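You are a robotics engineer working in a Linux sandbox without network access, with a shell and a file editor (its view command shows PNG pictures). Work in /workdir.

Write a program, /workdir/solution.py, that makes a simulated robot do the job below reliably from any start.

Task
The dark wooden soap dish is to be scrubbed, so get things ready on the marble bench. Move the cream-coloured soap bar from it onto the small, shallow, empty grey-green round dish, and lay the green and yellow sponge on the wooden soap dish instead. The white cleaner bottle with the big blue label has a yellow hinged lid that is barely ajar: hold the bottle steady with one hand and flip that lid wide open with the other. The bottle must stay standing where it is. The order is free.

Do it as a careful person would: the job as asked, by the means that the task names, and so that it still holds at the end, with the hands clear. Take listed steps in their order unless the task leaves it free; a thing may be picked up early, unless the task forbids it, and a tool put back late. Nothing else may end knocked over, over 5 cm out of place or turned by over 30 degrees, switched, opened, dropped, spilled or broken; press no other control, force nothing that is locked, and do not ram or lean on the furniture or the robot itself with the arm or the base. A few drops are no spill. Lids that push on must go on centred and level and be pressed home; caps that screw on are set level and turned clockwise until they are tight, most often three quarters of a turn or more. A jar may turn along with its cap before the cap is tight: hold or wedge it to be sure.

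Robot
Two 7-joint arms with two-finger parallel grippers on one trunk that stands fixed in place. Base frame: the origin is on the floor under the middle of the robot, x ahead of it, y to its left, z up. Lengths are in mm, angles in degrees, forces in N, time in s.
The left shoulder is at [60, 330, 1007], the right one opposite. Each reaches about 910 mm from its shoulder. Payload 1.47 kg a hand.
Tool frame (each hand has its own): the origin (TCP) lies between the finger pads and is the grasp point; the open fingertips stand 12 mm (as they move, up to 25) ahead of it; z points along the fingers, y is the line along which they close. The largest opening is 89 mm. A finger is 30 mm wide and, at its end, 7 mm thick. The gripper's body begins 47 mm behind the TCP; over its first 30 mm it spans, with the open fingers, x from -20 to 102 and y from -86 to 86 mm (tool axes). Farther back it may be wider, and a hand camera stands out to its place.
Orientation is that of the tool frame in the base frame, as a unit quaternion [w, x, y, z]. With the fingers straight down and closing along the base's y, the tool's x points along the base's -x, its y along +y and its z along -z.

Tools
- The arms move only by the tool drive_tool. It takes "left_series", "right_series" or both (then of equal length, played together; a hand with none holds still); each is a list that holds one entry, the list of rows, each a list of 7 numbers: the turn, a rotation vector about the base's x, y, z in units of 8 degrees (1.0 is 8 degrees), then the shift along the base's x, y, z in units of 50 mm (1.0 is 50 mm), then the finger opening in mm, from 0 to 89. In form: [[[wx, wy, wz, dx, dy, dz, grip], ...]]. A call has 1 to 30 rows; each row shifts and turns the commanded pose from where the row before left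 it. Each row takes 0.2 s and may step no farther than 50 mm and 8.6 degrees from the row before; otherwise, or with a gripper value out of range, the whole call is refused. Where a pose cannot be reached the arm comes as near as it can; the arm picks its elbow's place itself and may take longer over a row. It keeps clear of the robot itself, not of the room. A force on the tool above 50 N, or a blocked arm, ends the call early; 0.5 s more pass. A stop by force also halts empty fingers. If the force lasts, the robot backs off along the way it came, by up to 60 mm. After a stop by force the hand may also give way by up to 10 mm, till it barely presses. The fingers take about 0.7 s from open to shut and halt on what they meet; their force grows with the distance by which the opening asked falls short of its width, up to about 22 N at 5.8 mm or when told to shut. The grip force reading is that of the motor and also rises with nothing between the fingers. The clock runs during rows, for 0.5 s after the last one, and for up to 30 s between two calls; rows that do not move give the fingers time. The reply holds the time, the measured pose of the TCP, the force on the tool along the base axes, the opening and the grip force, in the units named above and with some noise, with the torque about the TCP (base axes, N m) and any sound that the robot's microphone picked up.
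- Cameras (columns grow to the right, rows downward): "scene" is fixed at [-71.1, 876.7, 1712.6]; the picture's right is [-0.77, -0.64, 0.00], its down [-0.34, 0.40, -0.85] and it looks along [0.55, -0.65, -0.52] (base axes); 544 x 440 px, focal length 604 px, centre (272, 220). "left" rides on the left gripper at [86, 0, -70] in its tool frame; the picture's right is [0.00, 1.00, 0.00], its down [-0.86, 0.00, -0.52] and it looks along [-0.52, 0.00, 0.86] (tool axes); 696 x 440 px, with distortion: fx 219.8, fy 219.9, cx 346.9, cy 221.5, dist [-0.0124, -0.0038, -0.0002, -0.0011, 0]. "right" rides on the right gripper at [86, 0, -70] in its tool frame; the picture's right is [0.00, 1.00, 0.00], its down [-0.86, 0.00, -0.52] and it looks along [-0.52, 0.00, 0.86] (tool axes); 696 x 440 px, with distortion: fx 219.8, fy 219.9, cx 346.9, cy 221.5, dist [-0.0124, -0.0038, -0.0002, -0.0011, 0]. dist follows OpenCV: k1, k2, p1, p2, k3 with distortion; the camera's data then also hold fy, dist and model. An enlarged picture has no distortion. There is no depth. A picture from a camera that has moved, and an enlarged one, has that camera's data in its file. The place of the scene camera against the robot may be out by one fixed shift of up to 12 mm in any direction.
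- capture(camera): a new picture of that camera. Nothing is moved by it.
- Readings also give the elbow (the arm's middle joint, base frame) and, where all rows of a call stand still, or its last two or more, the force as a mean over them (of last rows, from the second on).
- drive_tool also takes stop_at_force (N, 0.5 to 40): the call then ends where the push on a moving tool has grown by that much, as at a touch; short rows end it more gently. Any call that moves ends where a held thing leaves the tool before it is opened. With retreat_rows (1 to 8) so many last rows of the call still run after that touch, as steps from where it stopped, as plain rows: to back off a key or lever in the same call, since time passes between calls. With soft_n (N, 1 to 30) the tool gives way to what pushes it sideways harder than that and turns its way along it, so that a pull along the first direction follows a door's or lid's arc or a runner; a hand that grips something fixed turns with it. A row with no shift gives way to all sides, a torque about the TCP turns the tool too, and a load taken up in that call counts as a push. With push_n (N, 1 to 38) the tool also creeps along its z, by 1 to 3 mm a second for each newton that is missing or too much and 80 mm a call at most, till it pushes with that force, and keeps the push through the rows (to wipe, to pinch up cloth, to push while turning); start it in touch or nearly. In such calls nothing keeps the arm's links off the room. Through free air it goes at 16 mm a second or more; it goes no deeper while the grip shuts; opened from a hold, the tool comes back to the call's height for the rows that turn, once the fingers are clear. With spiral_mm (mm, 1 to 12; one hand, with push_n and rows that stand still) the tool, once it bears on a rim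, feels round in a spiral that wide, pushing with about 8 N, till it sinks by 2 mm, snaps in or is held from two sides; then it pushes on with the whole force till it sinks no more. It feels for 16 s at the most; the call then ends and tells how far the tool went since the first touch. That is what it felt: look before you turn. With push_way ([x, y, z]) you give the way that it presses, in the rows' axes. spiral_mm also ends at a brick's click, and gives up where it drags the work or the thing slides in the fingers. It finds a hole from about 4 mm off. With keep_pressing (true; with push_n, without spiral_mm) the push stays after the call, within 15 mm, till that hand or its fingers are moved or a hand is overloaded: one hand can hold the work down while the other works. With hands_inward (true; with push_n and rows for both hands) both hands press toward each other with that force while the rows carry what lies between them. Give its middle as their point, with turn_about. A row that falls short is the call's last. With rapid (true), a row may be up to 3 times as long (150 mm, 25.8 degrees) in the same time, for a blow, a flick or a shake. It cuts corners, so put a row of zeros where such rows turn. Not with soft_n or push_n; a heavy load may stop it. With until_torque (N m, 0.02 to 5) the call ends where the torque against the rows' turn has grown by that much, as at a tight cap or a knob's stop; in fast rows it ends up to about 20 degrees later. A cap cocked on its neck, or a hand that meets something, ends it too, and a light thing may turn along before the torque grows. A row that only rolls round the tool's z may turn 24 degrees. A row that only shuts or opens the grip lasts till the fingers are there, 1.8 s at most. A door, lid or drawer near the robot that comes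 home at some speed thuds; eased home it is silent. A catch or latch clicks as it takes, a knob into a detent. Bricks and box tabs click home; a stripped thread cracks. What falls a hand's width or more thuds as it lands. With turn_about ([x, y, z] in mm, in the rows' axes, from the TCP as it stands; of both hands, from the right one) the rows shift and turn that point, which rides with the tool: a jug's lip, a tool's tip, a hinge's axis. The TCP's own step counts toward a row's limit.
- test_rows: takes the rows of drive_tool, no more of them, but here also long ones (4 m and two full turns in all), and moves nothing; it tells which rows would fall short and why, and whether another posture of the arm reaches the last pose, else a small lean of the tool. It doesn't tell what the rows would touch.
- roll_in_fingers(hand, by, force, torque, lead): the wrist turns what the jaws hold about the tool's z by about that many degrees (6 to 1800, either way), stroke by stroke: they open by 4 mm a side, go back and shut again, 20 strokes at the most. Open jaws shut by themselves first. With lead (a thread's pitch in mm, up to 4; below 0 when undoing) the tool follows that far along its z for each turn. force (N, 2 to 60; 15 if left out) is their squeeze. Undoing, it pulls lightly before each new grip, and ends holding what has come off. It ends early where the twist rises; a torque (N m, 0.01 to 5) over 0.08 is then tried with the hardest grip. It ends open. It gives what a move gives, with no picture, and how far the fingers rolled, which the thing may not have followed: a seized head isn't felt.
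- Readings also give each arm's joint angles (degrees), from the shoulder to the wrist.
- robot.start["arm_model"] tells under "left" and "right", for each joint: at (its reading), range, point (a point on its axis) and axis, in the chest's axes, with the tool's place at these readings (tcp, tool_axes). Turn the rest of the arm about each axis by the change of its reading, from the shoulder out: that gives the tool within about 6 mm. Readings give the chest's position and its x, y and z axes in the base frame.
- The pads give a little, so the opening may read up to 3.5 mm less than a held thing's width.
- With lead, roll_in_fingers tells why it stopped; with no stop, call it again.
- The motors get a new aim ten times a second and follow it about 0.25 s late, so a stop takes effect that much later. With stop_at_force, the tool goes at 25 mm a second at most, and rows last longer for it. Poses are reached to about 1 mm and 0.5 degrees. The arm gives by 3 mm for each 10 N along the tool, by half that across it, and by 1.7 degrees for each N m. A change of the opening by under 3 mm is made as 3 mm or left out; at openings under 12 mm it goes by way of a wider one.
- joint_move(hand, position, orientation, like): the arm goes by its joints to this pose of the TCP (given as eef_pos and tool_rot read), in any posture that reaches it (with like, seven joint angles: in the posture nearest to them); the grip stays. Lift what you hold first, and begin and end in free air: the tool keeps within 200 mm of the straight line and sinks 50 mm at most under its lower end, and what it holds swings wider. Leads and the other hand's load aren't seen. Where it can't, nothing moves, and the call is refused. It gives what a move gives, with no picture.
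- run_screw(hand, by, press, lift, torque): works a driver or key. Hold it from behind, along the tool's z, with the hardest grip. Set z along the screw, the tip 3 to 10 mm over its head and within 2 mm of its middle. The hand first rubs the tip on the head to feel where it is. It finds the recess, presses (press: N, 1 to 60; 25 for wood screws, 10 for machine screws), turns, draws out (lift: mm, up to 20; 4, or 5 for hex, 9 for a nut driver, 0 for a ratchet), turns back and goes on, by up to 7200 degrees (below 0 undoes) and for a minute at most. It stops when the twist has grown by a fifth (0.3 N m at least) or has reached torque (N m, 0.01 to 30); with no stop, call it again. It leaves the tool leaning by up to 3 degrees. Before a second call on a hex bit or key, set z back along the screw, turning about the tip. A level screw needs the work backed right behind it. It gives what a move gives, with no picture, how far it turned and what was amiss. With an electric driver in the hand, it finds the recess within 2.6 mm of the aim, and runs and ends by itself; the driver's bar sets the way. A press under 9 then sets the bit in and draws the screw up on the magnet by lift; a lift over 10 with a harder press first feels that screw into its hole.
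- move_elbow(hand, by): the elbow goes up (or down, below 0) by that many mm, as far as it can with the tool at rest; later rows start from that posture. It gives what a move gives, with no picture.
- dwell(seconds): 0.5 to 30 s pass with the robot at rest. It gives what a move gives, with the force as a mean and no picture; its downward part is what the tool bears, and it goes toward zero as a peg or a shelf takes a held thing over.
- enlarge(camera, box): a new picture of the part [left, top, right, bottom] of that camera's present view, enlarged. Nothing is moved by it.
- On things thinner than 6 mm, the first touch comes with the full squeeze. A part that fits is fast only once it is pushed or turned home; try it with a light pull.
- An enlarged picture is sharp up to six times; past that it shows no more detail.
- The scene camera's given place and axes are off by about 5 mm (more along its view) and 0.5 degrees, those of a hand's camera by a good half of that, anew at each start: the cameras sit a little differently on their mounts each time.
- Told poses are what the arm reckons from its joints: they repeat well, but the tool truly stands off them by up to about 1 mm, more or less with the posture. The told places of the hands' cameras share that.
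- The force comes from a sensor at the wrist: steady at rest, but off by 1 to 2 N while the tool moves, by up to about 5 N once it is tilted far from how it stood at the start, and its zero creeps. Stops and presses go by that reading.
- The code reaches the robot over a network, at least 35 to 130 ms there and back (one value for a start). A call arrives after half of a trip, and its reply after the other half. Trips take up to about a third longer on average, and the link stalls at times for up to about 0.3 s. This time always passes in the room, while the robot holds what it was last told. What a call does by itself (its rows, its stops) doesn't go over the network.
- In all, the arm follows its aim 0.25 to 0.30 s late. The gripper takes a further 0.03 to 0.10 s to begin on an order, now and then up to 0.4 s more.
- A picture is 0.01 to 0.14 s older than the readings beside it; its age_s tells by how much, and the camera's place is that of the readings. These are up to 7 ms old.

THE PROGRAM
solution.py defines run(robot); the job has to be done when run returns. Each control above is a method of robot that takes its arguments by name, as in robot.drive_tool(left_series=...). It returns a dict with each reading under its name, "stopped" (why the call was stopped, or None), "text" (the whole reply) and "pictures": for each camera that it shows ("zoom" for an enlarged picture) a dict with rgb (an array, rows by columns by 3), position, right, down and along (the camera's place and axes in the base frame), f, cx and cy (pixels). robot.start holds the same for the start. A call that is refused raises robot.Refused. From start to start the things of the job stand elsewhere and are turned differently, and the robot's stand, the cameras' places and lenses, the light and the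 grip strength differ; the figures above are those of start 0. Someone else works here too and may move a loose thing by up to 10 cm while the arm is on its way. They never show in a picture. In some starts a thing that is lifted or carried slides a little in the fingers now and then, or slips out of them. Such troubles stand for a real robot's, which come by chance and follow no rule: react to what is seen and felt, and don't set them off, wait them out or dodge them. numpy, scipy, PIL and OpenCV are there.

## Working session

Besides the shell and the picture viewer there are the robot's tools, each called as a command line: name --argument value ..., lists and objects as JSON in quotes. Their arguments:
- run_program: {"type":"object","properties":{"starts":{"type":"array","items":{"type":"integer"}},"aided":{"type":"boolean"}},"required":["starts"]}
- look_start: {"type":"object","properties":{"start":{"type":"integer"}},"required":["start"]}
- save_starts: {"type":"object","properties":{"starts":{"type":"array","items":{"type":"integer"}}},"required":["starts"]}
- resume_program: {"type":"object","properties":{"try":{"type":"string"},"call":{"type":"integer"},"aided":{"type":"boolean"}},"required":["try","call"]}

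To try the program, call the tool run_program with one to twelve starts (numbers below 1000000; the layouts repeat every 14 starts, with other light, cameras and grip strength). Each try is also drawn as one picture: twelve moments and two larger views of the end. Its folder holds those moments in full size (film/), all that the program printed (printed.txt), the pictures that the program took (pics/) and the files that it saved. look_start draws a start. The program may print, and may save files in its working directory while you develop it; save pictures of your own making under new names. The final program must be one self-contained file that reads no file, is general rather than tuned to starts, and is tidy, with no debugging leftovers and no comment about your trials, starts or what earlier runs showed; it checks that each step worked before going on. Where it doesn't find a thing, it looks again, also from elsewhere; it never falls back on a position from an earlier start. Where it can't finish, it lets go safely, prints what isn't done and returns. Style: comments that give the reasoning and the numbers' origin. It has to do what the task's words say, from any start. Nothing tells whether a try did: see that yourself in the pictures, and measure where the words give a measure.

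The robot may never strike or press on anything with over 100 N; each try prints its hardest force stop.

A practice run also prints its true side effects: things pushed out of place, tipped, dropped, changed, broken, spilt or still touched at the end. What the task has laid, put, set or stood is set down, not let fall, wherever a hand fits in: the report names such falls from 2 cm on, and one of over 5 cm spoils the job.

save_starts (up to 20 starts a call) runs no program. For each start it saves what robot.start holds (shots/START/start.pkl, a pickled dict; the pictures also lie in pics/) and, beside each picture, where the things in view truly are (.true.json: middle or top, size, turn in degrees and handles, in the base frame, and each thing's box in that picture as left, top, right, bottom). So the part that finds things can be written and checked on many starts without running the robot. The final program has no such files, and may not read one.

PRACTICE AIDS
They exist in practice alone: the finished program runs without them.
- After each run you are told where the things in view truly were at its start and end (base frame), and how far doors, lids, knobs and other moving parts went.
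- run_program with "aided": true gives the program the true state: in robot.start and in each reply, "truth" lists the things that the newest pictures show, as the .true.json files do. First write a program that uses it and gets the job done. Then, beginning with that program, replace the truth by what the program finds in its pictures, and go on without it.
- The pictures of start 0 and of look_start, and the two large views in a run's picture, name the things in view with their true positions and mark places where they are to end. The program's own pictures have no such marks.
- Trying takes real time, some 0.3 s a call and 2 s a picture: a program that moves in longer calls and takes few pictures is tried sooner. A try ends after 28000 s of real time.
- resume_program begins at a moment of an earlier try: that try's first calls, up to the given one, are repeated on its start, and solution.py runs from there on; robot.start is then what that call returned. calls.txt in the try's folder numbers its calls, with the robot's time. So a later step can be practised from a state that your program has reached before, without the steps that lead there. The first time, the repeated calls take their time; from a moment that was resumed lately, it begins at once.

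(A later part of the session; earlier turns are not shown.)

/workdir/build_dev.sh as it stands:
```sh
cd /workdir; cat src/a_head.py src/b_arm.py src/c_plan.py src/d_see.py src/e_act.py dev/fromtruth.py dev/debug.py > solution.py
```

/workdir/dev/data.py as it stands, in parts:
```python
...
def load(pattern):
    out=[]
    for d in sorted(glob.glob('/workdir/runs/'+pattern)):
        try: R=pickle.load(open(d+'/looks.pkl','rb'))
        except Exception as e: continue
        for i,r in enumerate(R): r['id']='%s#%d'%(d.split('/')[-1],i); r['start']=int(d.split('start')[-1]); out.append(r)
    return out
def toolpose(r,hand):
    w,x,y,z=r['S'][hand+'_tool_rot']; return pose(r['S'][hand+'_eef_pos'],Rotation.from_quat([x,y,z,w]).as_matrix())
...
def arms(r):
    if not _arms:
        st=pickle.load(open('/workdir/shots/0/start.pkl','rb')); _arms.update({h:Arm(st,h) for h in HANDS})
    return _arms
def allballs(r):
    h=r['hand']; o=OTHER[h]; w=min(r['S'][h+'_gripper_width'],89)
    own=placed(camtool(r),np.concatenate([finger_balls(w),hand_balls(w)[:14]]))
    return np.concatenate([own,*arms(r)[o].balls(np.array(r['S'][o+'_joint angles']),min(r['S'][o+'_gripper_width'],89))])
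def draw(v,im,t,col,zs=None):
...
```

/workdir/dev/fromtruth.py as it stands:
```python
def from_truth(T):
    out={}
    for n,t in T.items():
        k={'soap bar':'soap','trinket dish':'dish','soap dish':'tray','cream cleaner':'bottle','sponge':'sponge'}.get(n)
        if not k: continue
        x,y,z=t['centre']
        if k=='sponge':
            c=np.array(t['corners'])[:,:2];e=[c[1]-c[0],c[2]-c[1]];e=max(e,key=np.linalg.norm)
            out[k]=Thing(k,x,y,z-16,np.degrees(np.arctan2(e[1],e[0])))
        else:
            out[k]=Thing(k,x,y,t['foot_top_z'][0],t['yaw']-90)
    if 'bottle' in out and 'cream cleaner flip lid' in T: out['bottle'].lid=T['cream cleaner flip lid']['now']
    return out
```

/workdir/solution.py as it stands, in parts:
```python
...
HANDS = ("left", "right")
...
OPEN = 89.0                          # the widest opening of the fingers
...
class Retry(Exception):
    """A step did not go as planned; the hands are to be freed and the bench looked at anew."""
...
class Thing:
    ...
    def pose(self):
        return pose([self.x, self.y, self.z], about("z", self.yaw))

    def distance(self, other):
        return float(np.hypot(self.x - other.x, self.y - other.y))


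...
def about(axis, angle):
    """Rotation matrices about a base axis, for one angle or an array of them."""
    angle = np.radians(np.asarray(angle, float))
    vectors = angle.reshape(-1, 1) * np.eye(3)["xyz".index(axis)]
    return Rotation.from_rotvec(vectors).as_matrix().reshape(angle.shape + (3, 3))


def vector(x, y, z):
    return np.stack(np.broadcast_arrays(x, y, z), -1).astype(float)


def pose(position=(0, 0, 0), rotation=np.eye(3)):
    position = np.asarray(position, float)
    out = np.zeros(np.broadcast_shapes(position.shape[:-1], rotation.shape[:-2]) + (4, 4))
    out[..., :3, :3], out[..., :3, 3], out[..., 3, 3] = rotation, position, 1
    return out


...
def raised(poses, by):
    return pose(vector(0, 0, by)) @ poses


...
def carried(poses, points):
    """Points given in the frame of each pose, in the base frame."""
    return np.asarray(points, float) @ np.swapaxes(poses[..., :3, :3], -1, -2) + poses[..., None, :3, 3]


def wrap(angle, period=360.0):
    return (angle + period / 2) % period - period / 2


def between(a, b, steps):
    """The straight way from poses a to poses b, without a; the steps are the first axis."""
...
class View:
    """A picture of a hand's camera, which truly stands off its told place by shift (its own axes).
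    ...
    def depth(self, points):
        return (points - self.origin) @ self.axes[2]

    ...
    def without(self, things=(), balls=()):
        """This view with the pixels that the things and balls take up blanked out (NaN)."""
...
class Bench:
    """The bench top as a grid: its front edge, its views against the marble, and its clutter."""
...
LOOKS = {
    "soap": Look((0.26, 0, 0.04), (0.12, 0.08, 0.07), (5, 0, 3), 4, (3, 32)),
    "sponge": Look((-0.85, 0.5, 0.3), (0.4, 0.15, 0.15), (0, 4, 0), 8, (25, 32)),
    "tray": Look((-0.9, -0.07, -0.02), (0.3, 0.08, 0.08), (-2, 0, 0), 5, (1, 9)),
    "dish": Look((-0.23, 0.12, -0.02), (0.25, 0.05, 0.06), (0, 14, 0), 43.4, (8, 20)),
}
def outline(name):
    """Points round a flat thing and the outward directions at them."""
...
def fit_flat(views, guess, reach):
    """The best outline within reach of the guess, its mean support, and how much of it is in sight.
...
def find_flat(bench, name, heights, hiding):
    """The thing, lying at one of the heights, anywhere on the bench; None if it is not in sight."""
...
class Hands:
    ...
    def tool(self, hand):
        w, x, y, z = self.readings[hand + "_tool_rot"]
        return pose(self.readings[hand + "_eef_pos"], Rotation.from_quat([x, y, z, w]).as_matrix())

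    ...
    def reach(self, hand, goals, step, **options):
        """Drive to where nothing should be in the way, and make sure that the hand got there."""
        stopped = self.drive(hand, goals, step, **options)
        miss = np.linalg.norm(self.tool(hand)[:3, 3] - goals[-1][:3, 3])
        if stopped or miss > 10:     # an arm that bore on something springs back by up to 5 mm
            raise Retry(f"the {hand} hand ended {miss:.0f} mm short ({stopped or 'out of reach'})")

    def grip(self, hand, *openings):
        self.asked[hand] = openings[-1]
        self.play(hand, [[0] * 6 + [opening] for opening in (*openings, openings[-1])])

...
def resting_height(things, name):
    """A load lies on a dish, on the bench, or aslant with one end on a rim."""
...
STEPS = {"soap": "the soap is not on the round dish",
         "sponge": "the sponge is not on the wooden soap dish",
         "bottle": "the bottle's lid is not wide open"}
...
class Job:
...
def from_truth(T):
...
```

View /tmp/m.png

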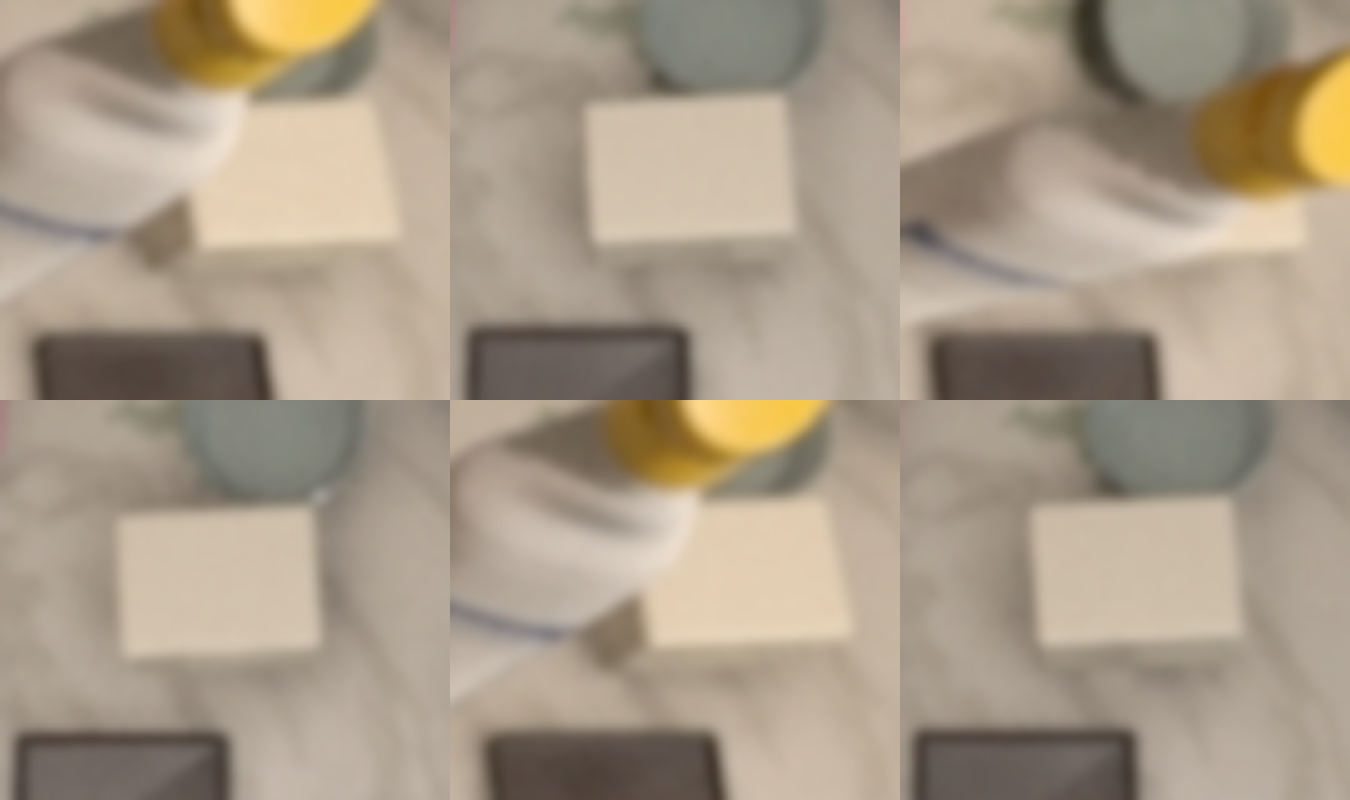

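```bash
cd /workdir && cat > /tmp/f1.py <<'EOF'
import sys; sys.path.insert(0,'/workdir')
exec(open('solution.py').read()); exec(open('dev/data.py').read())
C=[]
DEBUG=lambda *a:C.append(a)
def support_new(views, thing, trials, band):
    look = LOOKS[thing.name]
    frames = pose(vector(trials[:, 0], trials[:, 1], thing.z), about("z", trials[:, 2]))
    points, outward = outline(thing.name)
    points, outward = carried(frames, points), outward @ np.swapaxes(frames[:, :3, :3], 1, 2)
    out = []
    for view in views:
        facing = ((view.origin - points) * outward).sum(-1) > 0
        supports=[]
        for height in (np.where(facing, *look.shows), look.shows[1])[:2 if thing.name in EITHER else 1]:
            rise = view.rise(view.tints, points + vector(0, 0, height), outward, band)
            rise = rise.reshape(len(trials), -1, 4, 3).mean(2)
            step = np.tanh(np.maximum(rise @ look.mix, -0.3))
            supports.append((step + np.tanh(((rise * [10, 15, 15]) ** 2).sum(-1))) / 2)
        out.append(MIX(supports))
    return np.concatenate(out, 1)
def mkview(r,depth=np.inf):
    v=View(r['pic'],r['shift']); A=arms(r)
    balls=np.concatenate([np.concatenate(A[h].balls(np.array(r['S'][h+'_joint angles']),min(r['S'][h+'_gripper_width'],89))) for h in HANDS])
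    d=v.depth(balls[:,:3])
    return v.without(balls=balls[(d>balls[:,3]+10)&(d<depth)])
D=load(sys.argv[1]); 
sv=[r for r in D if 'survey' in r['fn'] and r['pic'].get('dist') is not None]
pairs=[(a,b) for a,b in zip(sv,sv[1:]) if a['hand']=='left' and b['hand']=='right' and int(b['id'].split('#')[1])==int(a['id'].split('#')[1])+1]
ck=[r for r in D if 'check' in r['fn'] and 'deliver' in r['fn']]
outline_support=support_new
seen=set(); res={}
V={'old':((),lambda s:s[0]),'max':(('soap',),lambda s:np.fmax.reduce(s)),'mean':(('soap',),lambda s:(np.fmax.reduce(s)*3+np.fmin.reduce(s))/4)}
for a,b in pairs:
    T=from_truth(b['T']); t=T['soap']; where='tray' if t.distance(T['tray'])<10 else 'dish' if t.distance(T['dish'])<15 else 'bench'
    key=(a['id'].split('#')[0],where)
    if where!='bench' and key in seen: continue
    seen.add(key); bench=Bench([mkview(a),mkview(b)]); hid=[T['bottle'],T['sponge']]
    for k,(EITHER,MIX) in V.items():
        C.clear(); f=find_flat(bench,'soap',[843,860],hid)
        good=max([c[-1] for c in C if c[1].distance(t)<40],default=0); bad=max([c[-1] for c in C if c[1].distance(t)>=60],default=0)
        e=99
        if f:
            T2=dict(T,soap=f); f=fit_flat([v.without(hid) for v in bench.views],replace(f,z=resting_height(T2,'soap')),12)[0]; e=f.distance(t)
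        res.setdefault((where,k),[]).append((e,abs(wrap(f.yaw-t.yaw,180)) if f else 99,good,bad))
for r in ck:
    T=from_truth(r['T']); t=T['soap']; known=Thing(**r['things']['soap'])
    if np.linalg.norm(toolpose(r,r['hand'])[:3,3]-t.pose[:3,3])>190 or known.distance(T['dish'])<15: continue
    v=[mkview(r,View(r['pic'],r['shift']).depth(known.pose[:3,3])).without([T['bottle'],T['sponge']])]
    for k,(EITHER,MIX) in V.items():
        f,s,_=fit_flat(v,known,48); res.setdefault(('close '+('tray' if t.distance(T['tray'])<10 else 'bench'),k),[]).append((f.distance(t),abs(wrap(f.yaw-t.yaw,180)),s,0))
for k,v in sorted(res.items()):
    v=np.array(v); print(k,len(v),'err mean %.1f max %.1f yaw max %.1f good min %.2f bad max %.2f'%(v[:,0].mean(),v[:,0].max(),v[:,1].max(),v[:,2].min(),v[:,3].max()))
EOF
export OMP_NUM_THREADS=1; (python3 /tmp/f1.py '018_*' > /tmp/o1.txt 2>&1 &  python3 /tmp/f1.py '02[012]_*' > /tmp/o2.txt 2>&1; wait); cat /tmp/o1.txt; echo; cat /tmp/o2.txt
```

```text
('bench', 'max') 3 err mean 2.3 max 2.5 yaw max 1.0 good min 0.92 bad max 0.46
('bench', 'mean') 3 err mean 1.9 max 2.2 yaw max 1.0 good min 0.89 bad max 0.40
('bench', 'old') 3 err mean 2.6 max 2.9 yaw max 1.8 good min 0.85 bad max 0.43
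('close bench', 'max') 2 err mean 0.9 max 1.1 yaw max 1.2 good min 0.79 bad max 0.00
('close bench', 'mean') 2 err mean 0.9 max 1.1 yaw max 1.2 good min 0.79 bad max 0.00
('close bench', 'old') 2 err mean 0.9 max 1.1 yaw max 1.2 good min 0.79 bad max 0.00
('close tray', 'max') 24 err mean 1.4 max 2.7 yaw max 0.8 good min 0.89 bad max 0.00
('close tray', 'mean') 24 err mean 1.4 max 2.7 yaw max 0.8 good min 0.88 bad max 0.00
('close tray', 'old') 24 err mean 1.4 max 2.7 yaw max 0.8 good min 0.89 bad max 0.00
('dish', 'max') 12 err mean 1.9 max 5.7 yaw max 1.5 good min 0.82 bad max 0.56
('dish', 'mean') 12 err mean 1.9 max 5.4 yaw max 1.5 good min 0.81 bad max 0.49
('dish', 'old') 12 err mean 1.8 max 5.3 yaw max 1.5 good min 0.81 bad max 0.57
('tray', 'max') 12 err mean 1.5 max 2.8 yaw max 2.5 good min 0.85 bad max 0.63
('tray', 'mean') 12 err mean 1.4 max 2.5 yaw max 2.5 good min 0.85 bad max 0.52
('tray', 'old') 12 err mean 1.4 max 2.5 yaw max 2.5 good min 0.84 bad max 0.59

('bench', 'max') 12 err mean 1.3 max 1.6 yaw max 2.8 good min 0.79 bad max 0.43
('bench', 'mean') 12 err mean 1.8 max 2.5 yaw max 2.2 good min 0.72 bad max 0.39
('bench', 'old') 12 err mean 6.4 max 11.0 yaw max 4.0 good min 0.60 bad max 0.43
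('close bench', 'max') 6 err mean 1.3 max 1.8 yaw max 0.8 good min 0.77 bad max 0.00
('close bench', 'mean') 6 err mean 1.3 max 1.8 yaw max 1.2 good min 0.75 bad max 0.00
('close bench', 'old') 6 err mean 1.6 max 2.5 yaw max 4.2 good min 0.74 bad max 0.00
('close tray', 'max') 8 err mean 1.4 max 2.2 yaw max 0.5 good min 0.91 bad max 0.00
('close tray', 'mean') 8 err mean 1.4 max 2.2 yaw max 0.5 good min 0.91 bad max 0.00
('close tray', 'old') 8 err mean 1.4 max 2.2 yaw max 0.5 good min 0.91 bad max 0.00
('dish', 'max') 5 err mean 1.4 max 2.5 yaw max 1.8 good min 0.84 bad max 0.47
('dish', 'mean') 5 err mean 1.4 max 2.5 yaw max 1.8 good min 0.82 bad max 0.40
('dish', 'old') 5 err mean 1.3 max 3.0 yaw max 2.2 good min 0.81 bad max 0.43
('tray', 'max') 4 err mean 1.2 max 2.1 yaw max 0.2 good min 0.89 bad max 0.47
('tray', 'mean') 4 err mean 1.2 max 2.1 yaw max 0.2 good min 0.89 bad max 0.40
('tray', 'old') 4 err mean 1.1 max 2.0 yaw max 0.2 good min 0.89 bad max 0.41
```

```bash
cd /workdir && python3 - <<'EOF'
def sub(f,a,b):
    s=open(f).read(); assert s.count(a)==1,(f,a,s.count(a)); open(f,'w').write(s.replace(a,b))
sub('src/d_see.py','''    out = []
    for view in views:
        # A side that faces the camera ends at its lower edge, the others at the upper one.
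        facing = ((view.origin - points) * outward).sum(-1) > 0
        rise = view.rise(view.tints, points + vector(0, 0, np.where(facing, *look.shows)), outward, band)
        rise = rise.reshape(len(trials), -1, 4, 3).mean(2)
        step = np.tanh(np.maximum(rise @ look.mix, -0.3))
        out.append((step + np.tanh(((rise * [10, 15, 15]) ** 2).sum(-1))) / 2)
    return np.concatenate(out, 1)
''','''
    def support(view, heights):
        rise = view.rise(view.tints, points + vector(0, 0, heights), outward, band)
        rise = rise.reshape(len(trials), -1, 4, 3).mean(2)
        step = np.tanh(np.maximum(rise @ look.mix, -0.3))
        return (step + np.tanh(((rise * [10, 15, 15]) ** 2).sum(-1))) / 2

    out = []
    for view in views:
        # A side that faces the camera ends at its lower edge, the others at the upper one.
        facing = ((view.origin - points) * outward).sum(-1) > 0
        found = support(view, np.where(facing, *look.shows))
        if thing.name == "soap":     # its sides may be as dull as the marble, so that only its top shows
            top = support(view, look.shows[1])
            found = 0.75 * np.fmax(found, top) + 0.25 * np.fmin(found, top)
        out.append(found)
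    return np.concatenate(out, 1)
''')
EOF
cat > dev/drops.py <<'EOF'

_carry=Job.carry; _dropped=set()
def _dropcarry(self,plan,dish):
    name=plan.goal.name
    if name in _dropped or dish is None: return _carry(self,plan,dish)
    _dropped.add(name); hands=self.hands; hand=plan.hand
    rng=np.random.default_rng(int(abs(self.eyes.shift['right']*1000).sum())+len(name))
    u=rng.uniform(0.1,1)*3; k=int(u)
    lifted=raised(hands.tool(hand),plan.way[0,2,3]-hands.tool(hand)[2,3])
    way=[lifted,*plan.way[1:]]
    hands.reach(hand,way[:k+1]+[between(way[k],way[k+1],20)[int((u-k)*20)]],20)
    hands.grip(hand,OPEN); DEBUG('DROPPED',name,round(u/3,2),hands.tool(hand)[:3,3])
    raise Retry('test drop')
Job.carry=_dropcarry
STEPS.pop('bottle')
EOF
sh build_dev.sh; cat dev/drops.py >> solution.py
```

```text
(no output)
```

run_program --starts '[56,57,58,59,60,61,63,64,65,66,67,68]' --aided true

```text
start 56: the program ran to its end; ended at 195 s after 124 calls; force stops 0; side effects: none; picture: runs/023_start56/film.png
truly, at the start (base frame, mm): soap bar middle [630.0, -200.0, 862.0], turned 0.0 degrees; trinket dish middle [760.0, -220.0, 850.0], turned 0.0 degrees; sponge middle [652.0, 312.0, 856.0]; soap dish middle [630.0, -200.0, 845.0], turned 0.0 degrees; cream cleaner middle [665.0, 6.0, 943.0], turned -136.0 degrees; cream cleaner flip lid middle [667.0, 4.0, 1057.0], turned to 20.0 degrees (shut 0.0, open 150.0)
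truly, at the end (base frame, mm): soap bar middle [763.0, -217.0, 877.0], turned -18.0 degrees; trinket dish middle [760.0, -220.0, 850.0], turned 0.0 degrees; sponge middle [629.0, -201.0, 861.0]; soap dish middle [630.0, -200.0, 845.0], turned 0.0 degrees; cream cleaner middle [665.0, 6.0, 943.0], turned -136.0 degrees; cream cleaner flip lid middle [667.0, 4.0, 1057.0], turned to 20.0 degrees (shut 0.0, open 150.0)
truly, parts that move: cream cleaner flip lid turns from 0 (shut) to 150 (open) degrees: 20 at the start, 20 to 20 on the way, 20 at the end; lighter trigger slides from 0 (shut) to 5 (open) mm: -0 at the start, -0 to -0 on the way, -0 at the end; dial turns from 0 (shut) to 355 (open) degrees: 0 at the start, 0 to 0 on the way, 0 at the end; brush button slides from 0 (shut) to 2 (open) mm: -0 at the start, -0 to -0 on the way, -0 at the end; top middle drawer slides from 0 (shut) to 380 (open) mm: 0 at the start, 0 to 0 on the way, 0 at the end; top right drawer slides from 0 (shut) to 380 (open) mm: 0 at the start, 0 to 0 on the way, 0 at the end; top left drawer slides from 0 (shut) to 380 (open) mm: 0 at the start, 0 to 0 on the way, 0 at the end; second middle drawer slides from 0 (shut) to 380 (open) mm: 0 at the start, 0 to 0 on the way, 0 at the end
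Looking again: test drop
Looking again: test drop
Done: soap and sponge are in place and the lid is open.

start 57: the program ran to its end; ended at 249 s after 139 calls; force stops 0; side effects: none; picture: runs/023_start57/film.png
truly, at the start (base frame, mm): soap bar middle [680.0, -200.0, 862.0], turned 0.0 degrees; trinket dish middle [817.0, -279.0, 850.0], turned -10.0 degrees; sponge middle [671.0, 310.0, 856.0]; soap dish middle [680.0, -200.0, 845.0], turned 0.0 degrees; cream cleaner middle [702.0, 47.0, 943.0], turned -85.0 degrees; cream cleaner flip lid middle [704.0, 47.0, 1057.0], turned to 20.0 degrees (shut 0.0, open 150.0)
truly, at the end (base frame, mm): soap bar middle [816.0, -280.0, 877.0], turned -67.0 degrees; trinket dish middle [817.0, -279.0, 850.0], turned -10.0 degrees; sponge middle [681.0, -201.0, 861.0]; soap dish middle [680.0, -200.0, 845.0], turned 0.0 degrees; cream cleaner middle [702.0, 47.0, 943.0], turned -85.0 degrees; cream cleaner flip lid middle [704.0, 47.0, 1057.0], turned to 20.0 degrees (shut 0.0, open 150.0)
truly, parts that move: cream cleaner flip lid turns from 0 (shut) to 150 (open) degrees: 20 at the start, 20 to 20 on the way, 20 at the end; dial turns from 0 (shut) to 355 (open) degrees: 0 at the start, 0 to 0 on the way, 0 at the end; brush button slides from 0 (shut) to 2 (open) mm: -0 at the start, -0 to -0 on the way, -0 at the end; top middle drawer slides from 0 (shut) to 380 (open) mm: 0 at the start, 0 to 0 on the way, 0 at the end; top right drawer slides from 0 (shut) to 380 (open) mm: 0 at the start, 0 to 0 on the way, 0 at the end; lighter trigger slides from 0 (shut) to 5 (open) mm: -0 at the start, -0 to -0 on the way, -0 at the end; top left drawer slides from 0 (shut) to 380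 (open) mm: 0 at the start, 0 to 0 on the way, 0 at the end
Looking again: test drop
Looking again: test drop
Done: soap and sponge are in place and the lid is open.

start 58: the program ran to its end; ended at 181 s after 122 calls; force stops 0; side effects: none; picture: runs/023_start58/film.png
truly, at the start (base frame, mm): soap bar middle [630.0, -150.0, 862.0], turned 0.0 degrees; trinket dish middle [790.0, -220.0, 850.0], turned 61.0 degrees; sponge middle [564.0, 215.0, 856.0]; soap dish middle [630.0, -150.0, 845.0], turned 0.0 degrees; cream cleaner middle [759.0, 141.0, 943.0], turned -74.0 degrees; cream cleaner flip lid middle [761.0, 142.0, 1057.0], turned to 20.0 degrees (shut 0.0, open 150.0)
truly, at the end (base frame, mm): soap bar middle [791.0, -223.0, 877.0], turned 56.0 degrees; trinket dish middle [793.0, -221.0, 850.0], turned 61.0 degrees; sponge middle [630.0, -149.0, 861.0]; soap dish middle [630.0, -150.0, 845.0], turned 0.0 degrees; cream cleaner middle [759.0, 141.0, 943.0], turned -74.0 degrees; cream cleaner flip lid middle [761.0, 142.0, 1057.0], turned to 20.0 degrees (shut 0.0, open 150.0)
truly, parts that move: cream cleaner flip lid turns from 0 (shut) to 150 (open) degrees: 20 at the start, 20 to 20 on the way, 20 at the end; dial turns from 0 (shut) to 355 (open) degrees: 0 at the start, 0 to 0 on the way, 0 at the end; brush button slides from 0 (shut) to 2 (open) mm: -0 at the start, -0 to -0 on the way, -0 at the end; top middle drawer slides from 0 (shut) to 380 (open) mm: 0 at the start, 0 to 0 on the way, 0 at the end; top right drawer slides from 0 (shut) to 380 (open) mm: 0 at the start, 0 to 0 on the way, 0 at the end; lighter trigger slides from 0 (shut) to 5 (open) mm: -0 at the start, -0 to -0 on the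 way, -0 at the end; top left drawer slides from 0 (shut) to 380 (open) mm: 0 at the start, 0 to 0 on the way, 0 at the end; second middle drawer slides from 0 (shut) to 380 (open) mm: 0 at the start, 0 to 0 on the way, 0 at the end
Looking again: test drop
Looking again: test drop
Done: soap and sponge are in place and the lid is open.

start 59: the program ran to its end; ended at 271 s after 139 calls; force stops 0; side effects: none; picture: runs/023_start59/film.png
truly, at the start (base frame, mm): soap bar middle [630.0, -250.0, 862.0], turned 0.0 degrees; trinket dish middle [782.0, -317.0, 850.0], turned 29.0 degrees; sponge middle [641.0, 232.0, 856.0]; soap dish middle [630.0, -250.0, 845.0], turned 0.0 degrees; cream cleaner middle [626.0, -2.0, 943.0], turned 42.0 degrees; cream cleaner flip lid middle [625.0, 0.0, 1057.0], turned to 20.0 degrees (shut 0.0, open 150.0)
truly, at the end (base frame, mm): soap bar middle [789.0, -317.0, 877.0], turned 30.0 degrees; trinket dish middle [786.0, -317.0, 850.0], turned 27.0 degrees; sponge middle [635.0, -253.0, 863.0]; soap dish middle [629.0, -251.0, 845.0], turned 2.0 degrees; cream cleaner middle [626.0, -2.0, 943.0], turned 42.0 degrees; cream cleaner flip lid middle [625.0, 0.0, 1057.0], turned to 20.0 degrees (shut 0.0, open 150.0)
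truly, parts that move: cream cleaner flip lid turns from 0 (shut) to 150 (open) degrees: 20 at the start, 20 to 20 on the way, 20 at the end; brush button slides from 0 (shut) to 2 (open) mm: -0 at the start, -0 to -0 on the way, -0 at the end; dial turns from 0 (shut) to 355 (open) degrees: 0 at the start, 0 to 0 on the way, 0 at the end; top middle drawer slides from 0 (shut) to 380 (open) mm: 0 at the start, 0 to 0 on the way, 0 at the end; top right drawer slides from 0 (shut) to 380 (open) mm: 0 at the start, 0 to 0 on the way, 0 at the end; lighter trigger slides from 0 (shut) to 5 (open) mm: -0 at the start, -0 to -0 on the way, -0 at the end; top left drawer slides from 0 (shut) to 380 (open) mm: 0 at the start, 0 to 0 on the way, 0 at the end
Looking again: test drop
Looking again: test drop
Done: soap and sponge are in place and the lid is open.

start 60: the program ran to its end; ended at 230 s after 141 calls; force stops 0; side effects: none; picture: runs/023_start60/film.png
truly, at the start (base frame, mm): soap bar middle [630.0, -200.0, 862.0], turned 0.0 degrees; trinket dish middle [760.0, -220.0, 850.0], turned 0.0 degrees; sponge middle [799.0, 246.0, 856.0]; soap dish middle [630.0, -200.0, 845.0], turned 0.0 degrees; cream cleaner middle [568.0, 111.0, 943.0], turned -9.0 degrees; cream cleaner flip lid middle [568.0, 113.0, 1057.0], turned to 20.0 degrees (shut 0.0, open 150.0)
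truly, at the end (base frame, mm): soap bar middle [760.0, -216.0, 877.0], turned -52.0 degrees; trinket dish middle [760.0, -220.0, 850.0], turned 0.0 degrees; sponge middle [628.0, -199.0, 861.0]; soap dish middle [629.0, -200.0, 845.0], turned 0.0 degrees; cream cleaner middle [568.0, 111.0, 943.0], turned -9.0 degrees; cream cleaner flip lid middle [568.0, 113.0, 1057.0], turned to 20.0 degrees (shut 0.0, open 150.0)
truly, parts that move: cream cleaner flip lid turns from 0 (shut) to 150 (open) degrees: 20 at the start, 20 to 20 on the way, 20 at the end; lighter trigger slides from 0 (shut) to 5 (open) mm: -0 at the start, -0 to -0 on the way, -0 at the end; dial turns from 0 (shut) to 355 (open) degrees: 0 at the start, 0 to 0 on the way, 0 at the end; brush button slides from 0 (shut) to 2 (open) mm: -0 at the start, -0 to -0 on the way, -0 at the end; top middle drawer slides from 0 (shut) to 380 (open) mm: 0 at the start, 0 to 0 on the way, 0 at the end; top right drawer slides from 0 (shut) to 380 (open) mm: 0 at the start, 0 to 0 on the way, 0 at the end; top left drawer slides from 0 (shut) to 380 (open) mm: 0 at the start, 0 to 0 on the way, 0 at the end; second middle drawer slides from 0 (shut) to 380 (open) mm: 0 at the start, 0 to 0 on the way, 0 at the end
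Looking again: test drop
Looking again: test drop
Done: soap and sponge are in place and the lid is open.

start 61: the program ran to its end; ended at 189 s after 118 calls; force stops 0; side effects: none; picture: runs/023_start61/film.png
truly, at the start (base frame, mm): soap bar middle [630.0, -200.0, 862.0], turned 0.0 degrees; trinket dish middle [819.0, -274.0, 850.0], turned 119.0 degrees; sponge middle [598.0, 82.0, 856.0]; soap dish middle [630.0, -200.0, 845.0], turned 0.0 degrees; cream cleaner middle [695.0, -80.0, 943.0], turned 71.0 degrees; cream cleaner flip lid middle [693.0, -79.0, 1057.0], turned to 20.0 degrees (shut 0.0, open 150.0)
truly, at the end (base frame, mm): soap bar middle [819.0, -270.0, 877.0], turned -76.0 degrees; trinket dish middle [819.0, -274.0, 850.0], turned 119.0 degrees; sponge middle [634.0, -206.0, 864.0]; soap dish middle [630.0, -200.0, 845.0], turned 0.0 degrees; cream cleaner middle [695.0, -80.0, 943.0], turned 71.0 degrees; cream cleaner flip lid middle [693.0, -79.0, 1057.0], turned to 20.0 degrees (shut 0.0, open 150.0)
truly, parts that move: cream cleaner flip lid turns from 0 (shut) to 150 (open) degrees: 20 at the start, 20 to 20 on the way, 20 at the end; dial turns from 0 (shut) to 355 (open) degrees: 0 at the start, 0 to 0 on the way, 0 at the end; brush button slides from 0 (shut) to 2 (open) mm: -0 at the start, -0 to -0 on the way, -0 at the end; top middle drawer slides from 0 (shut) to 380 (open) mm: 0 at the start, 0 to 0 on the way, 0 at the end; top right drawer slides from 0 (shut) to 380 (open) mm: 0 at the start, 0 to 0 on the way, 0 at the end; top left drawer slides from 0 (shut) to 380 (open) mm: 0 at the start, 0 to 0 on the way, 0 at the end; lighter trigger slides from 0 (shut) to 5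 (open) mm: -0 at the start, -0 to -0 on the way, -0 at the end; second middle drawer slides from 0 (shut) to 380 (open) mm: 0 at the start, 0 to 0 on the way, 0 at the end
Looking again: test drop
Looking again: test drop
Done: soap and sponge are in place and the lid is open.

start 63: the program ran to its end; ended at 166 s after 114 calls; force stops 0; side effects: none; picture: runs/023_start63/film.png
truly, at the start (base frame, mm): soap bar middle [630.0, -200.0, 862.0], turned 0.0 degrees; trinket dish middle [761.0, -261.0, 850.0], turned 84.0 degrees; sponge middle [584.0, 247.0, 856.0]; soap dish middle [630.0, -200.0, 845.0], turned 0.0 degrees; cream cleaner middle [771.0, 13.0, 943.0], turned -64.0 degrees; cream cleaner flip lid middle [773.0, 14.0, 1057.0], turned to 20.0 degrees (shut 0.0, open 150.0)
truly, at the end (base frame, mm): soap bar middle [770.0, -257.0, 877.0], turned -67.0 degrees; trinket dish middle [761.0, -261.0, 850.0], turned 84.0 degrees; sponge middle [632.0, -192.0, 864.0]; soap dish middle [630.0, -199.0, 845.0], turned 0.0 degrees; cream cleaner middle [771.0, 13.0, 943.0], turned -64.0 degrees; cream cleaner flip lid middle [773.0, 14.0, 1057.0], turned to 20.0 degrees (shut 0.0, open 150.0)
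truly, parts that move: cream cleaner flip lid turns from 0 (shut) to 150 (open) degrees: 20 at the start, 20 to 20 on the way, 20 at the end; dial turns from 0 (shut) to 355 (open) degrees: 0 at the start, 0 to 0 on the way, 0 at the end; brush button slides from 0 (shut) to 2 (open) mm: -0 at the start, -0 to -0 on the way, -0 at the end; top middle drawer slides from 0 (shut) to 380 (open) mm: 0 at the start, 0 to 0 on the way, 0 at the end; top right drawer slides from 0 (shut) to 380 (open) mm: 0 at the start, 0 to 0 on the way, 0 at the end; lighter trigger slides from 0 (shut) to 5 (open) mm: -0 at the start, -0 to -0 on the way, -0 at the end; top left drawer slides from 0 (shut) to 380 (open) mm: 0 at the start, 0 to 0 on the way, 0 at the end; second middle drawer slides from 0 (shut) to 380 (open) mm: 0 at the start, 0 to 0 on the way, 0 at the end
Looking again: test drop
Looking again: test drop
Done: soap and sponge are in place and the lid is open.

start 64: the program ran to its end; ended at 313 s after 180 calls; force stops 0; side effects: none; picture: runs/023_start64/film.png
truly, at the start (base frame, mm): soap bar middle [630.0, -200.0, 862.0], turned 0.0 degrees; trinket dish middle [786.0, -260.0, 850.0], turned 41.0 degrees; sponge middle [605.0, 267.0, 856.0]; soap dish middle [630.0, -200.0, 845.0], turned 0.0 degrees; cream cleaner middle [625.0, 16.0, 943.0], turned -58.0 degrees; cream cleaner flip lid middle [627.0, 17.0, 1057.0], turned to 20.0 degrees (shut 0.0, open 150.0)
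truly, at the end (base frame, mm): soap bar middle [784.0, -257.0, 877.0], turned 61.0 degrees; trinket dish middle [786.0, -260.0, 850.0], turned 41.0 degrees; sponge middle [629.0, -196.0, 863.0]; soap dish middle [628.0, -198.0, 845.0], turned 0.0 degrees; cream cleaner middle [625.0, 16.0, 943.0], turned -58.0 degrees; cream cleaner flip lid middle [627.0, 17.0, 1057.0], turned to 20.0 degrees (shut 0.0, open 150.0)
truly, parts that move: cream cleaner flip lid turns from 0 (shut) to 150 (open) degrees: 20 at the start, 20 to 20 on the way, 20 at the end; lighter trigger slides from 0 (shut) to 5 (open) mm: -0 at the start, -0 to -0 on the way, -0 at the end; dial turns from 0 (shut) to 355 (open) degrees: 0 at the start, 0 to 0 on the way, 0 at the end; brush button slides from 0 (shut) to 2 (open) mm: -0 at the start, -0 to -0 on the way, -0 at the end; top middle drawer slides from 0 (shut) to 380 (open) mm: 0 at the start, 0 to 0 on the way, 0 at the end; top right drawer slides from 0 (shut) to 380 (open) mm: 0 at the start, 0 to 0 on the way, 0 at the end; top left drawer slides from 0 (shut) to 380 (open) mm: 0 at the start, 0 to 0 on the way, 0 at the end; second middle drawer slides from 0 (shut) to 380 (open) mm: 0 at the start, 0 to 0 on the way, 0 at the end
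Looking again: test drop
Looking again: test drop
Looking again: the sponge has been moved
Looking again: the sponge has been moved
Done: soap and sponge are in place and the lid is open.

start 65: the program ran to its end; ended at 264 s after 143 calls; force stops 0; side effects: none; picture: runs/023_start65/film.png
truly, at the start (base frame, mm): soap bar middle [630.0, -150.0, 862.0], turned 0.0 degrees; trinket dish middle [807.0, -216.0, 850.0], turned -103.0 degrees; sponge middle [692.0, 352.0, 856.0]; soap dish middle [630.0, -150.0, 845.0], turned 0.0 degrees; cream cleaner middle [641.0, 188.0, 943.0], turned -31.0 degrees; cream cleaner flip lid middle [642.0, 190.0, 1057.0], turned to 20.0 degrees (shut 0.0, open 150.0)
truly, at the end (base frame, mm): soap bar middle [808.0, -221.0, 877.0], turned 77.0 degrees; trinket dish middle [807.0, -216.0, 850.0], turned -104.0 degrees; sponge middle [631.0, -151.0, 861.0]; soap dish middle [629.0, -150.0, 845.0], turned -1.0 degrees; cream cleaner middle [641.0, 188.0, 943.0], turned -31.0 degrees; cream cleaner flip lid middle [642.0, 190.0, 1057.0], turned to 20.0 degrees (shut 0.0, open 150.0)
truly, parts that move: cream cleaner flip lid turns from 0 (shut) to 150 (open) degrees: 20 at the start, 20 to 20 on the way, 20 at the end; dial turns from 0 (shut) to 355 (open) degrees: 0 at the start, 0 to 0 on the way, 0 at the end; brush button slides from 0 (shut) to 2 (open) mm: -0 at the start, -0 to -0 on the way, -0 at the end; top middle drawer slides from 0 (shut) to 380 (open) mm: 0 at the start, 0 to 0 on the way, 0 at the end; top right drawer slides from 0 (shut) to 380 (open) mm: 0 at the start, 0 to 0 on the way, 0 at the end; top left drawer slides from 0 (shut) to 380 (open) mm: 0 at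 the start, 0 to 0 on the way, 0 at the end; lighter trigger slides from 0 (shut) to 5 (open) mm: -0 at the start, -0 to -0 on the way, -0 at the end; second middle drawer slides from 0 (shut) to 380 (open) mm: 0 at the start, 0 to 0 on the way, 0 at the end
Looking again: test drop
Looking again: test drop
Done: soap and sponge are in place and the lid is open.

start 66: the program ran to its end; ended at 246 s after 142 calls; force stops 0; side effects: none; picture: runs/023_start66/film.png
truly, at the start (base frame, mm): soap bar middle [680.0, -250.0, 862.0], turned 0.0 degrees; trinket dish middle [810.0, -270.0, 850.0], turned 0.0 degrees; sponge middle [635.0, 58.0, 856.0]; soap dish middle [680.0, -250.0, 845.0], turned 0.0 degrees; cream cleaner middle [661.0, -122.0, 943.0], turned -150.0 degrees; cream cleaner flip lid middle [662.0, -124.0, 1057.0], turned to 20.0 degrees (shut 0.0, open 150.0)
truly, at the end (base frame, mm): soap bar middle [809.0, -268.0, 877.0], turned -31.0 degrees; trinket dish middle [810.0, -270.0, 850.0], turned 0.0 degrees; sponge middle [678.0, -251.0, 861.0]; soap dish middle [679.0, -250.0, 845.0], turned -2.0 degrees; cream cleaner middle [661.0, -122.0, 943.0], turned -150.0 degrees; cream cleaner flip lid middle [662.0, -124.0, 1057.0], turned to 20.0 degrees (shut 0.0, open 150.0)
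truly, parts that move: cream cleaner flip lid turns from 0 (shut) to 150 (open) degrees: 20 at the start, 20 to 20 on the way, 20 at the end; brush button slides from 0 (shut) to 2 (open) mm: -0 at the start, -0 to -0 on the way, -0 at the end; dial turns from 0 (shut) to 355 (open) degrees: 0 at the start, 0 to 0 on the way, 0 at the end; top middle drawer slides from 0 (shut) to 380 (open) mm: 0 at the start, 0 to 0 on the way, 0 at the end; top right drawer slides from 0 (shut) to 380 (open) mm: 0 at the start, 0 to 0 on the way, 0 at the end; lighter trigger slides from 0 (shut) to 5 (open) mm: -0 at the start, -0 to -0 on the way, -0 at the end; top left drawer slides from 0 (shut) to 380 (open) mm: 0 at the start, 0 to 0 on the way, 0 at the end
Looking again: test drop
Looking again: test drop
Done: soap and sponge are in place and the lid is open.

start 67: the program ran to its end; ended at 186 s after 118 calls; force stops 0; side effects: none; picture: runs/023_start67/film.png
truly, at the start (base frame, mm): soap bar middle [630.0, -200.0, 862.0], turned 0.0 degrees; trinket dish middle [822.0, -271.0, 850.0], turned -101.0 degrees; sponge middle [674.0, 55.0, 856.0]; soap dish middle [630.0, -200.0, 845.0], turned 0.0 degrees; cream cleaner middle [691.0, -73.0, 943.0], turned 62.0 degrees; cream cleaner flip lid middle [689.0, -72.0, 1057.0], turned to 20.0 degrees (shut 0.0, open 150.0)
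truly, at the end (base frame, mm): soap bar middle [820.0, -266.0, 877.0], turned -72.0 degrees; trinket dish middle [822.0, -271.0, 850.0], turned -101.0 degrees; sponge middle [631.0, -198.0, 863.0]; soap dish middle [630.0, -200.0, 845.0], turned 0.0 degrees; cream cleaner middle [691.0, -73.0, 943.0], turned 62.0 degrees; cream cleaner flip lid middle [689.0, -72.0, 1057.0], turned to 20.0 degrees (shut 0.0, open 150.0)
truly, parts that move: cream cleaner flip lid turns from 0 (shut) to 150 (open) degrees: 20 at the start, 20 to 20 on the way, 20 at the end; dial turns from 0 (shut) to 355 (open) degrees: 0 at the start, 0 to 0 on the way, 0 at the end; brush button slides from 0 (shut) to 2 (open) mm: -0 at the start, -0 to -0 on the way, -0 at the end; top middle drawer slides from 0 (shut) to 380 (open) mm: 0 at the start, 0 to 0 on the way, 0 at the end; top right drawer slides from 0 (shut) to 380 (open) mm: 0 at the start, 0 to 0 on the way, 0 at the end; second middle drawer slides from 0 (shut) to 380 (open) mm: 0 at the start, 0 to 0 on the way, 0 at the end
Looking again: test drop
Looking again: test drop
Done: soap and sponge are in place and the lid is open.

start 68: the program ran to its end; ended at 238 s after 145 calls; force stops 0; side effects: none; picture: runs/023_start68/film.png
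truly, at the start (base frame, mm): soap bar middle [680.0, -200.0, 862.0], turned 0.0 degrees; trinket dish middle [828.0, -280.0, 850.0], turned -12.0 degrees; sponge middle [732.0, 320.0, 856.0]; soap dish middle [680.0, -200.0, 845.0], turned 0.0 degrees; cream cleaner middle [676.0, 87.0, 943.0], turned -82.0 degrees; cream cleaner flip lid middle [678.0, 87.0, 1057.0], turned to 20.0 degrees (shut 0.0, open 150.0)
truly, at the end (base frame, mm): soap bar middle [831.0, -278.0, 877.0], turned -47.0 degrees; trinket dish middle [828.0, -280.0, 850.0], turned -12.0 degrees; sponge middle [682.0, -192.0, 863.0]; soap dish middle [680.0, -199.0, 845.0], turned 0.0 degrees; cream cleaner middle [676.0, 87.0, 943.0], turned -82.0 degrees; cream cleaner flip lid middle [678.0, 87.0, 1057.0], turned to 20.0 degrees (shut 0.0, open 150.0)
truly, parts that move: cream cleaner flip lid turns from 0 (shut) to 150 (open) degrees: 20 at the start, 20 to 20 on the way, 20 at the end; dial turns from 0 (shut) to 355 (open) degrees: 0 at the start, 0 to 0 on the way, 0 at the end; brush button slides from 0 (shut) to 2 (open) mm: -0 at the start, -0 to -0 on the way, -0 at the end; top middle drawer slides from 0 (shut) to 380 (open) mm: 0 at the start, 0 to 0 on the way, 0 at the end; top right drawer slides from 0 (shut) to 380 (open) mm: 0 at the start, 0 to 0 on the way, 0 at the end; steamer switch slides from 0 (shut) to 12 (open) mm: 0 at the start, 0 to 0 on the way, 0 at the end; lighter trigger slides from 0 (shut) to 5 (open) mm: -0 at the start, -0 to -0 on the way, -0 at the end; top left drawer slides from 0 (shut) to 380 (open) mm: 0 at the start, 0 to 0 on the way, 0 at the end
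Looking again: test drop
Looking again: test drop
Done: soap and sponge are in place and the lid is open.
```

```bash
cd /workdir && for s in 56 57 58 59 60 61 63 64 65 66 67 68; do echo == $s; python3 - $s <<'EOF'
import re,sys
L=open(f'runs/023_start{sys.argv[1]}/log.txt').read().split('\n'); name=None; o=[]
for l in L:
    if 'DROPPED' in l:
        if o: print(' ',*o)
        name=l.split()[2]; o=['DROP',name,l.split()[3],'z',l.split()[-1]]
    elif name and ' survey ' in l:
        m=re.search(name+r'(\([^)]*\)\[[^]]*\])',l); o.append('| S'+(m.group(1) if m else 'MISSING'))
    elif name and ' plan ' in l:
        if l.split()[2]!=name: print(' ',*o); o=[]; name=None
        else: o.append('P %s %s'%(l.split()[3],l.split()[4]))
    elif name and '  check' in l and ' '+name+'(' in l: o.append('c'+re.search(r'(\[[^]]*\]) (\S+)',l).group(1)+re.search(r'(\[[^]]*\]) (\S+)',l).group(2))
    elif name and 'gripped' in l: o.append('g'+l.split()[2])
    elif name and ' down ' in l: o.append('d'+re.findall(r'\[([^]]*)\]',l)[0].split()[-1])
print(' ',*o)
EOF
done
```

```text
== 56
  DROP soap 0.22 z 917.1] | S(660 -206 846 y83)[-0.5 -2.0 -4 y-1] P right 1.3 c[-1.0 -0.5 -4 y0]0.98 c[-1.0 -2.5 -4 y0]0.9 g68.0 d-3.8 | S(762 -218 860 y72)[-1.5 -0.5 0 y0]
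  DROP sponge 0.41 z 902.5] | S(548 88 840 y57)[-1.5 -0.5 0 y-0] P right 4.5 c[-0.5 0.0 0 y0]0.98 c[0.0 -0.5 0 y0]0.98 g44.5 d6.1 | S(628 -202 845 y-90)[-1.0 -0.5 0 y0]
== 57
  DROP soap 0.57 z 917.1] | S(750 -240 840 y62)[5.5 1.5 0 y0] P right 5.9 c[0.5 0.5 0 y-1]0.84 c[0.5 0.5 0 y0]0.76 g70.7 d1.1 | S(816 -281 860 y24)[-0.5 -1.0 0 y0]
  DROP sponge 0.11 z 903.4] | S(620 196 840 y32)[0.5 0.5 0 y-1] P right 4.1 c[0.0 2.5 0 y0]0.99 c[0.5 2.0 0 y-0]0.99 g44.5 d6.6 | S(681 -201 845 y-90)[0.0 0.0 0 y0]
== 58
  DROP soap 0.42 z 916.7] | S(688 -182 846 y-58)[-0.5 -0.5 6 y0] P right 1.2 c[1.0 1.5 6 y0]0.99 c[1.5 0.5 6 y0]0.79 g70.4 d3.3 | S(790 -224 860 y-34)[-1.0 -1.0 0 y-0]
  DROP sponge 0.33 z 904.4] | S(592 50 840 y-98)[0.0 -0.5 0 y-0] P right 0.6 c[1.0 0.0 0 y0]0.99 c[1.0 0.0 0 y0]0.97 g44.0 d6.6 | S(630 -150 845 y90)[-0.5 -1.5 0 y-0]
== 59
  DROP soap 0.34 z 916.9] | S(712 -264 840 y-86)[7.5 -3.0 0 y-0] P right 2.1 c[3.0 -3.0 0 y1]0.97 c[2.0 -2.0 0 y0]0.87 g68.3 d1.5 | S(794 -324 860 y-60)[5.5 -6.5 0 y-0]
  DROP sponge 0.19 z 1041.1] | S(636 134 840 y33)[3.5 -1.0 0 y-1] P right 12.9 c[2.0 -0.5 0 y-0]0.99 c[2.5 -1.0 0 y0]0.98 g43.6 d4.7 | S(638 -257 845 y-88)[3.5 -4.0 -2 y-0]
== 60
  DROP soap 0.91 z 914.8] | S(749 -213 860 y26)[-1.0 3.0 0 y0] P right 0.4 c[0.0 0.5 0 y0]0.89 c[0.0 0.5 0 y0]0.73 g68.0 d0.3 | S(760 -214 860 y38)[0.0 2.5 0 y0]
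  DROP sponge 0.57 z 899.1] | S(638 -126 846 y-49)[1.0 4.0 -1 y3] P right 1.2 c[0.0 2.0 -1 y3]0.79 c[-0.5 2.5 -1 y3]0.79 g44.5 d4.5 | S(628 -196 845 y91)[0.0 2.5 0 y1]
== 61
  DROP soap 0.33 z 918.7] | S(698 -230 846 y71)[0.5 0.5 6 y2] P right 1.2 c[0.5 1.5 6 y-0]0.96 c[0.5 1.5 6 y-0]0.88 g70.8 d3.5 | S(818 -270 860 y14)[-1.5 -0.5 0 y0]
  DROP sponge 0.48 z 903.5] | S(591 -124 840 y31)[1.0 2.0 -6 y-1] P right 3.6 c[1.5 3.0 -6 y-0]0.82 c[6.0 5.5 -6 y-0]0.76 g44.4 d0.8 | S(635 -204 845 y-88)[1.0 2.0 -3 y1]
== 63
  DROP soap 0.73 z 914.9] | S(724 -240 852 y40)[4.5 -1.0 2 y-1] P right 0.9 c[-3.0 -2.0 2 y-2]0.78 c[-6.0 -2.5 2 y1]0.67 g72.8 d1. | S(772 -256 860 y22)[2.5 0.5 0 y-0]
  DROP sponge 0.55 z 903.9] | S(647 -121 846 y-69)[3.0 2.0 -1 y2] P right 1.1 c[2.0 -5.0 -1 y-1]0.85 c[3.0 -7.5 -1 y-1]0.79 g44.4 d2.1 | S(635 -194 845 y-91)[3.0 -2.0 -3 y-1]
== 64
  DROP soap 0.1 z 917.2] | S(626 -204 845 y-81)[-1.5 -0.5 -5 y1] P right 0.8 c[-1.0 1.0 -5 y-0]0.91 c[-2.0 0.0 -5 y-1]0.68 g68.0 d-3.9 | S(781 -254 860 y-30)[-3.0 2.5 0 y-0]
  DROP sponge 0.65 z 1133.8] | S(622 -108 846 y48)[-2.5 2.5 0 y-0] P right 1.6 c[2.0 3.5 0 y-1]0.71 c[-9.0 -9.0 0 y-0]0.67 | S(622 -109 846 y48)[-2.0 2.0 0 y-0] P right 1.6 c[2.0 3.5 0 y-1]0.71 c[-9.0 -9.0 0 y-1]0.67 | S(622 -109 846 y48)[-2.0 2.0 0 y0] P right 1.6 c[-1.0 -1.0 0 y-1]0.9 c[-0.5 -0.5 0 y-2]0.98 g44.0 d6.9 | S(627 -196 845 y-88)[-2.0 0.5 -2 y-1]
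== 65
  DROP soap 0.95 z 916.9] | S(796 -220 860 y-30)[1.5 -4.5 0 y-1] P right 0.5 c[0.0 -2.0 0 y-1]0.96 c[0.0 -1.5 0 y-0]0.95 g67.9 d1.9 | S(809 -225 860 y-14)[1.0 -4.0 0 y-1]
  DROP sponge 0.14 z 902.7] | S(618 344 840 y-25)[1.5 -2.5 0 y-2] P left 6.8 c[0.0 -1.0 0 y-0]0.98 c[0.0 -0.5 0 y-0]0.98 g44.5 d4.3 | S(588 -2 840 y-30)[1.5 -2.5 0 y-0] P right 0.5 c[0.0 -2.0 0 y-0]0.98 c[0.0 -2.0 0 y-0]0.97 g44.9 d6.1 | S(632 -155 845 y-90)[1.0 -4.0 0 y0]
== 66
  DROP soap 0.13 z 918.3] | S(680 -256 845 y86)[-0.5 -2.5 0 y1] P right 0.8 c[-1.0 -1.0 0 y-0]0.93 c[-1.0 -3.0 0 y-2]0.78 g69.5 d-3.1 | S(808 -272 860 y60)[-1.5 -3.5 0 y2]
  DROP sponge 0.99 z 903.5] | S(676 -251 845 y-88)[-1.5 0.0 0 y4]
== 67
  DROP soap 0.62 z 918.1] | S(742 -232 840 y56)[-0.5 1.5 0 y2] P right 3.8 c[-1.5 0.5 0 y0]0.93 c[-1.0 0.5 0 y0]0.85 g72.0 d0.7 | S(817 -264 860 y19)[-3.0 1.5 0 y1]
  DROP sponge 0.43 z 903.1] | S(558 -56 840 y48)[0.5 1.5 0 y1] P right 1.1 c[-0.5 -0.5 0 y-0]0.97 c[-0.5 -0.5 0 y-0]0.95 g43.6 d6.5 | S(632 -198 845 y-90)[1.0 0.0 -2 y-1]
== 68
  DROP soap 0.21 z 918.1] | S(710 -216 845 y85)[2.5 -1.0 -5 y0] P right 0.8 c[-1.5 0.5 -5 y0]0.97 c[-2.0 -1.5 -5 y0]0.84 g68.0 d-4.6 | S(831 -277 860 y43)[0.0 1.0 0 y0]
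  DROP sponge 0.42 z 904.2] | S(698 -119 846 y57)[-1.5 0.0 0 y2] P right 0.6 c[-3.5 -3.5 0 y-2]0.81 c[-5.5 -5.5 0 y-1]0.79 g44.5 d4.2 | S(684 -192 845 y-90)[2.0 -0.5 -2 y-1]
```

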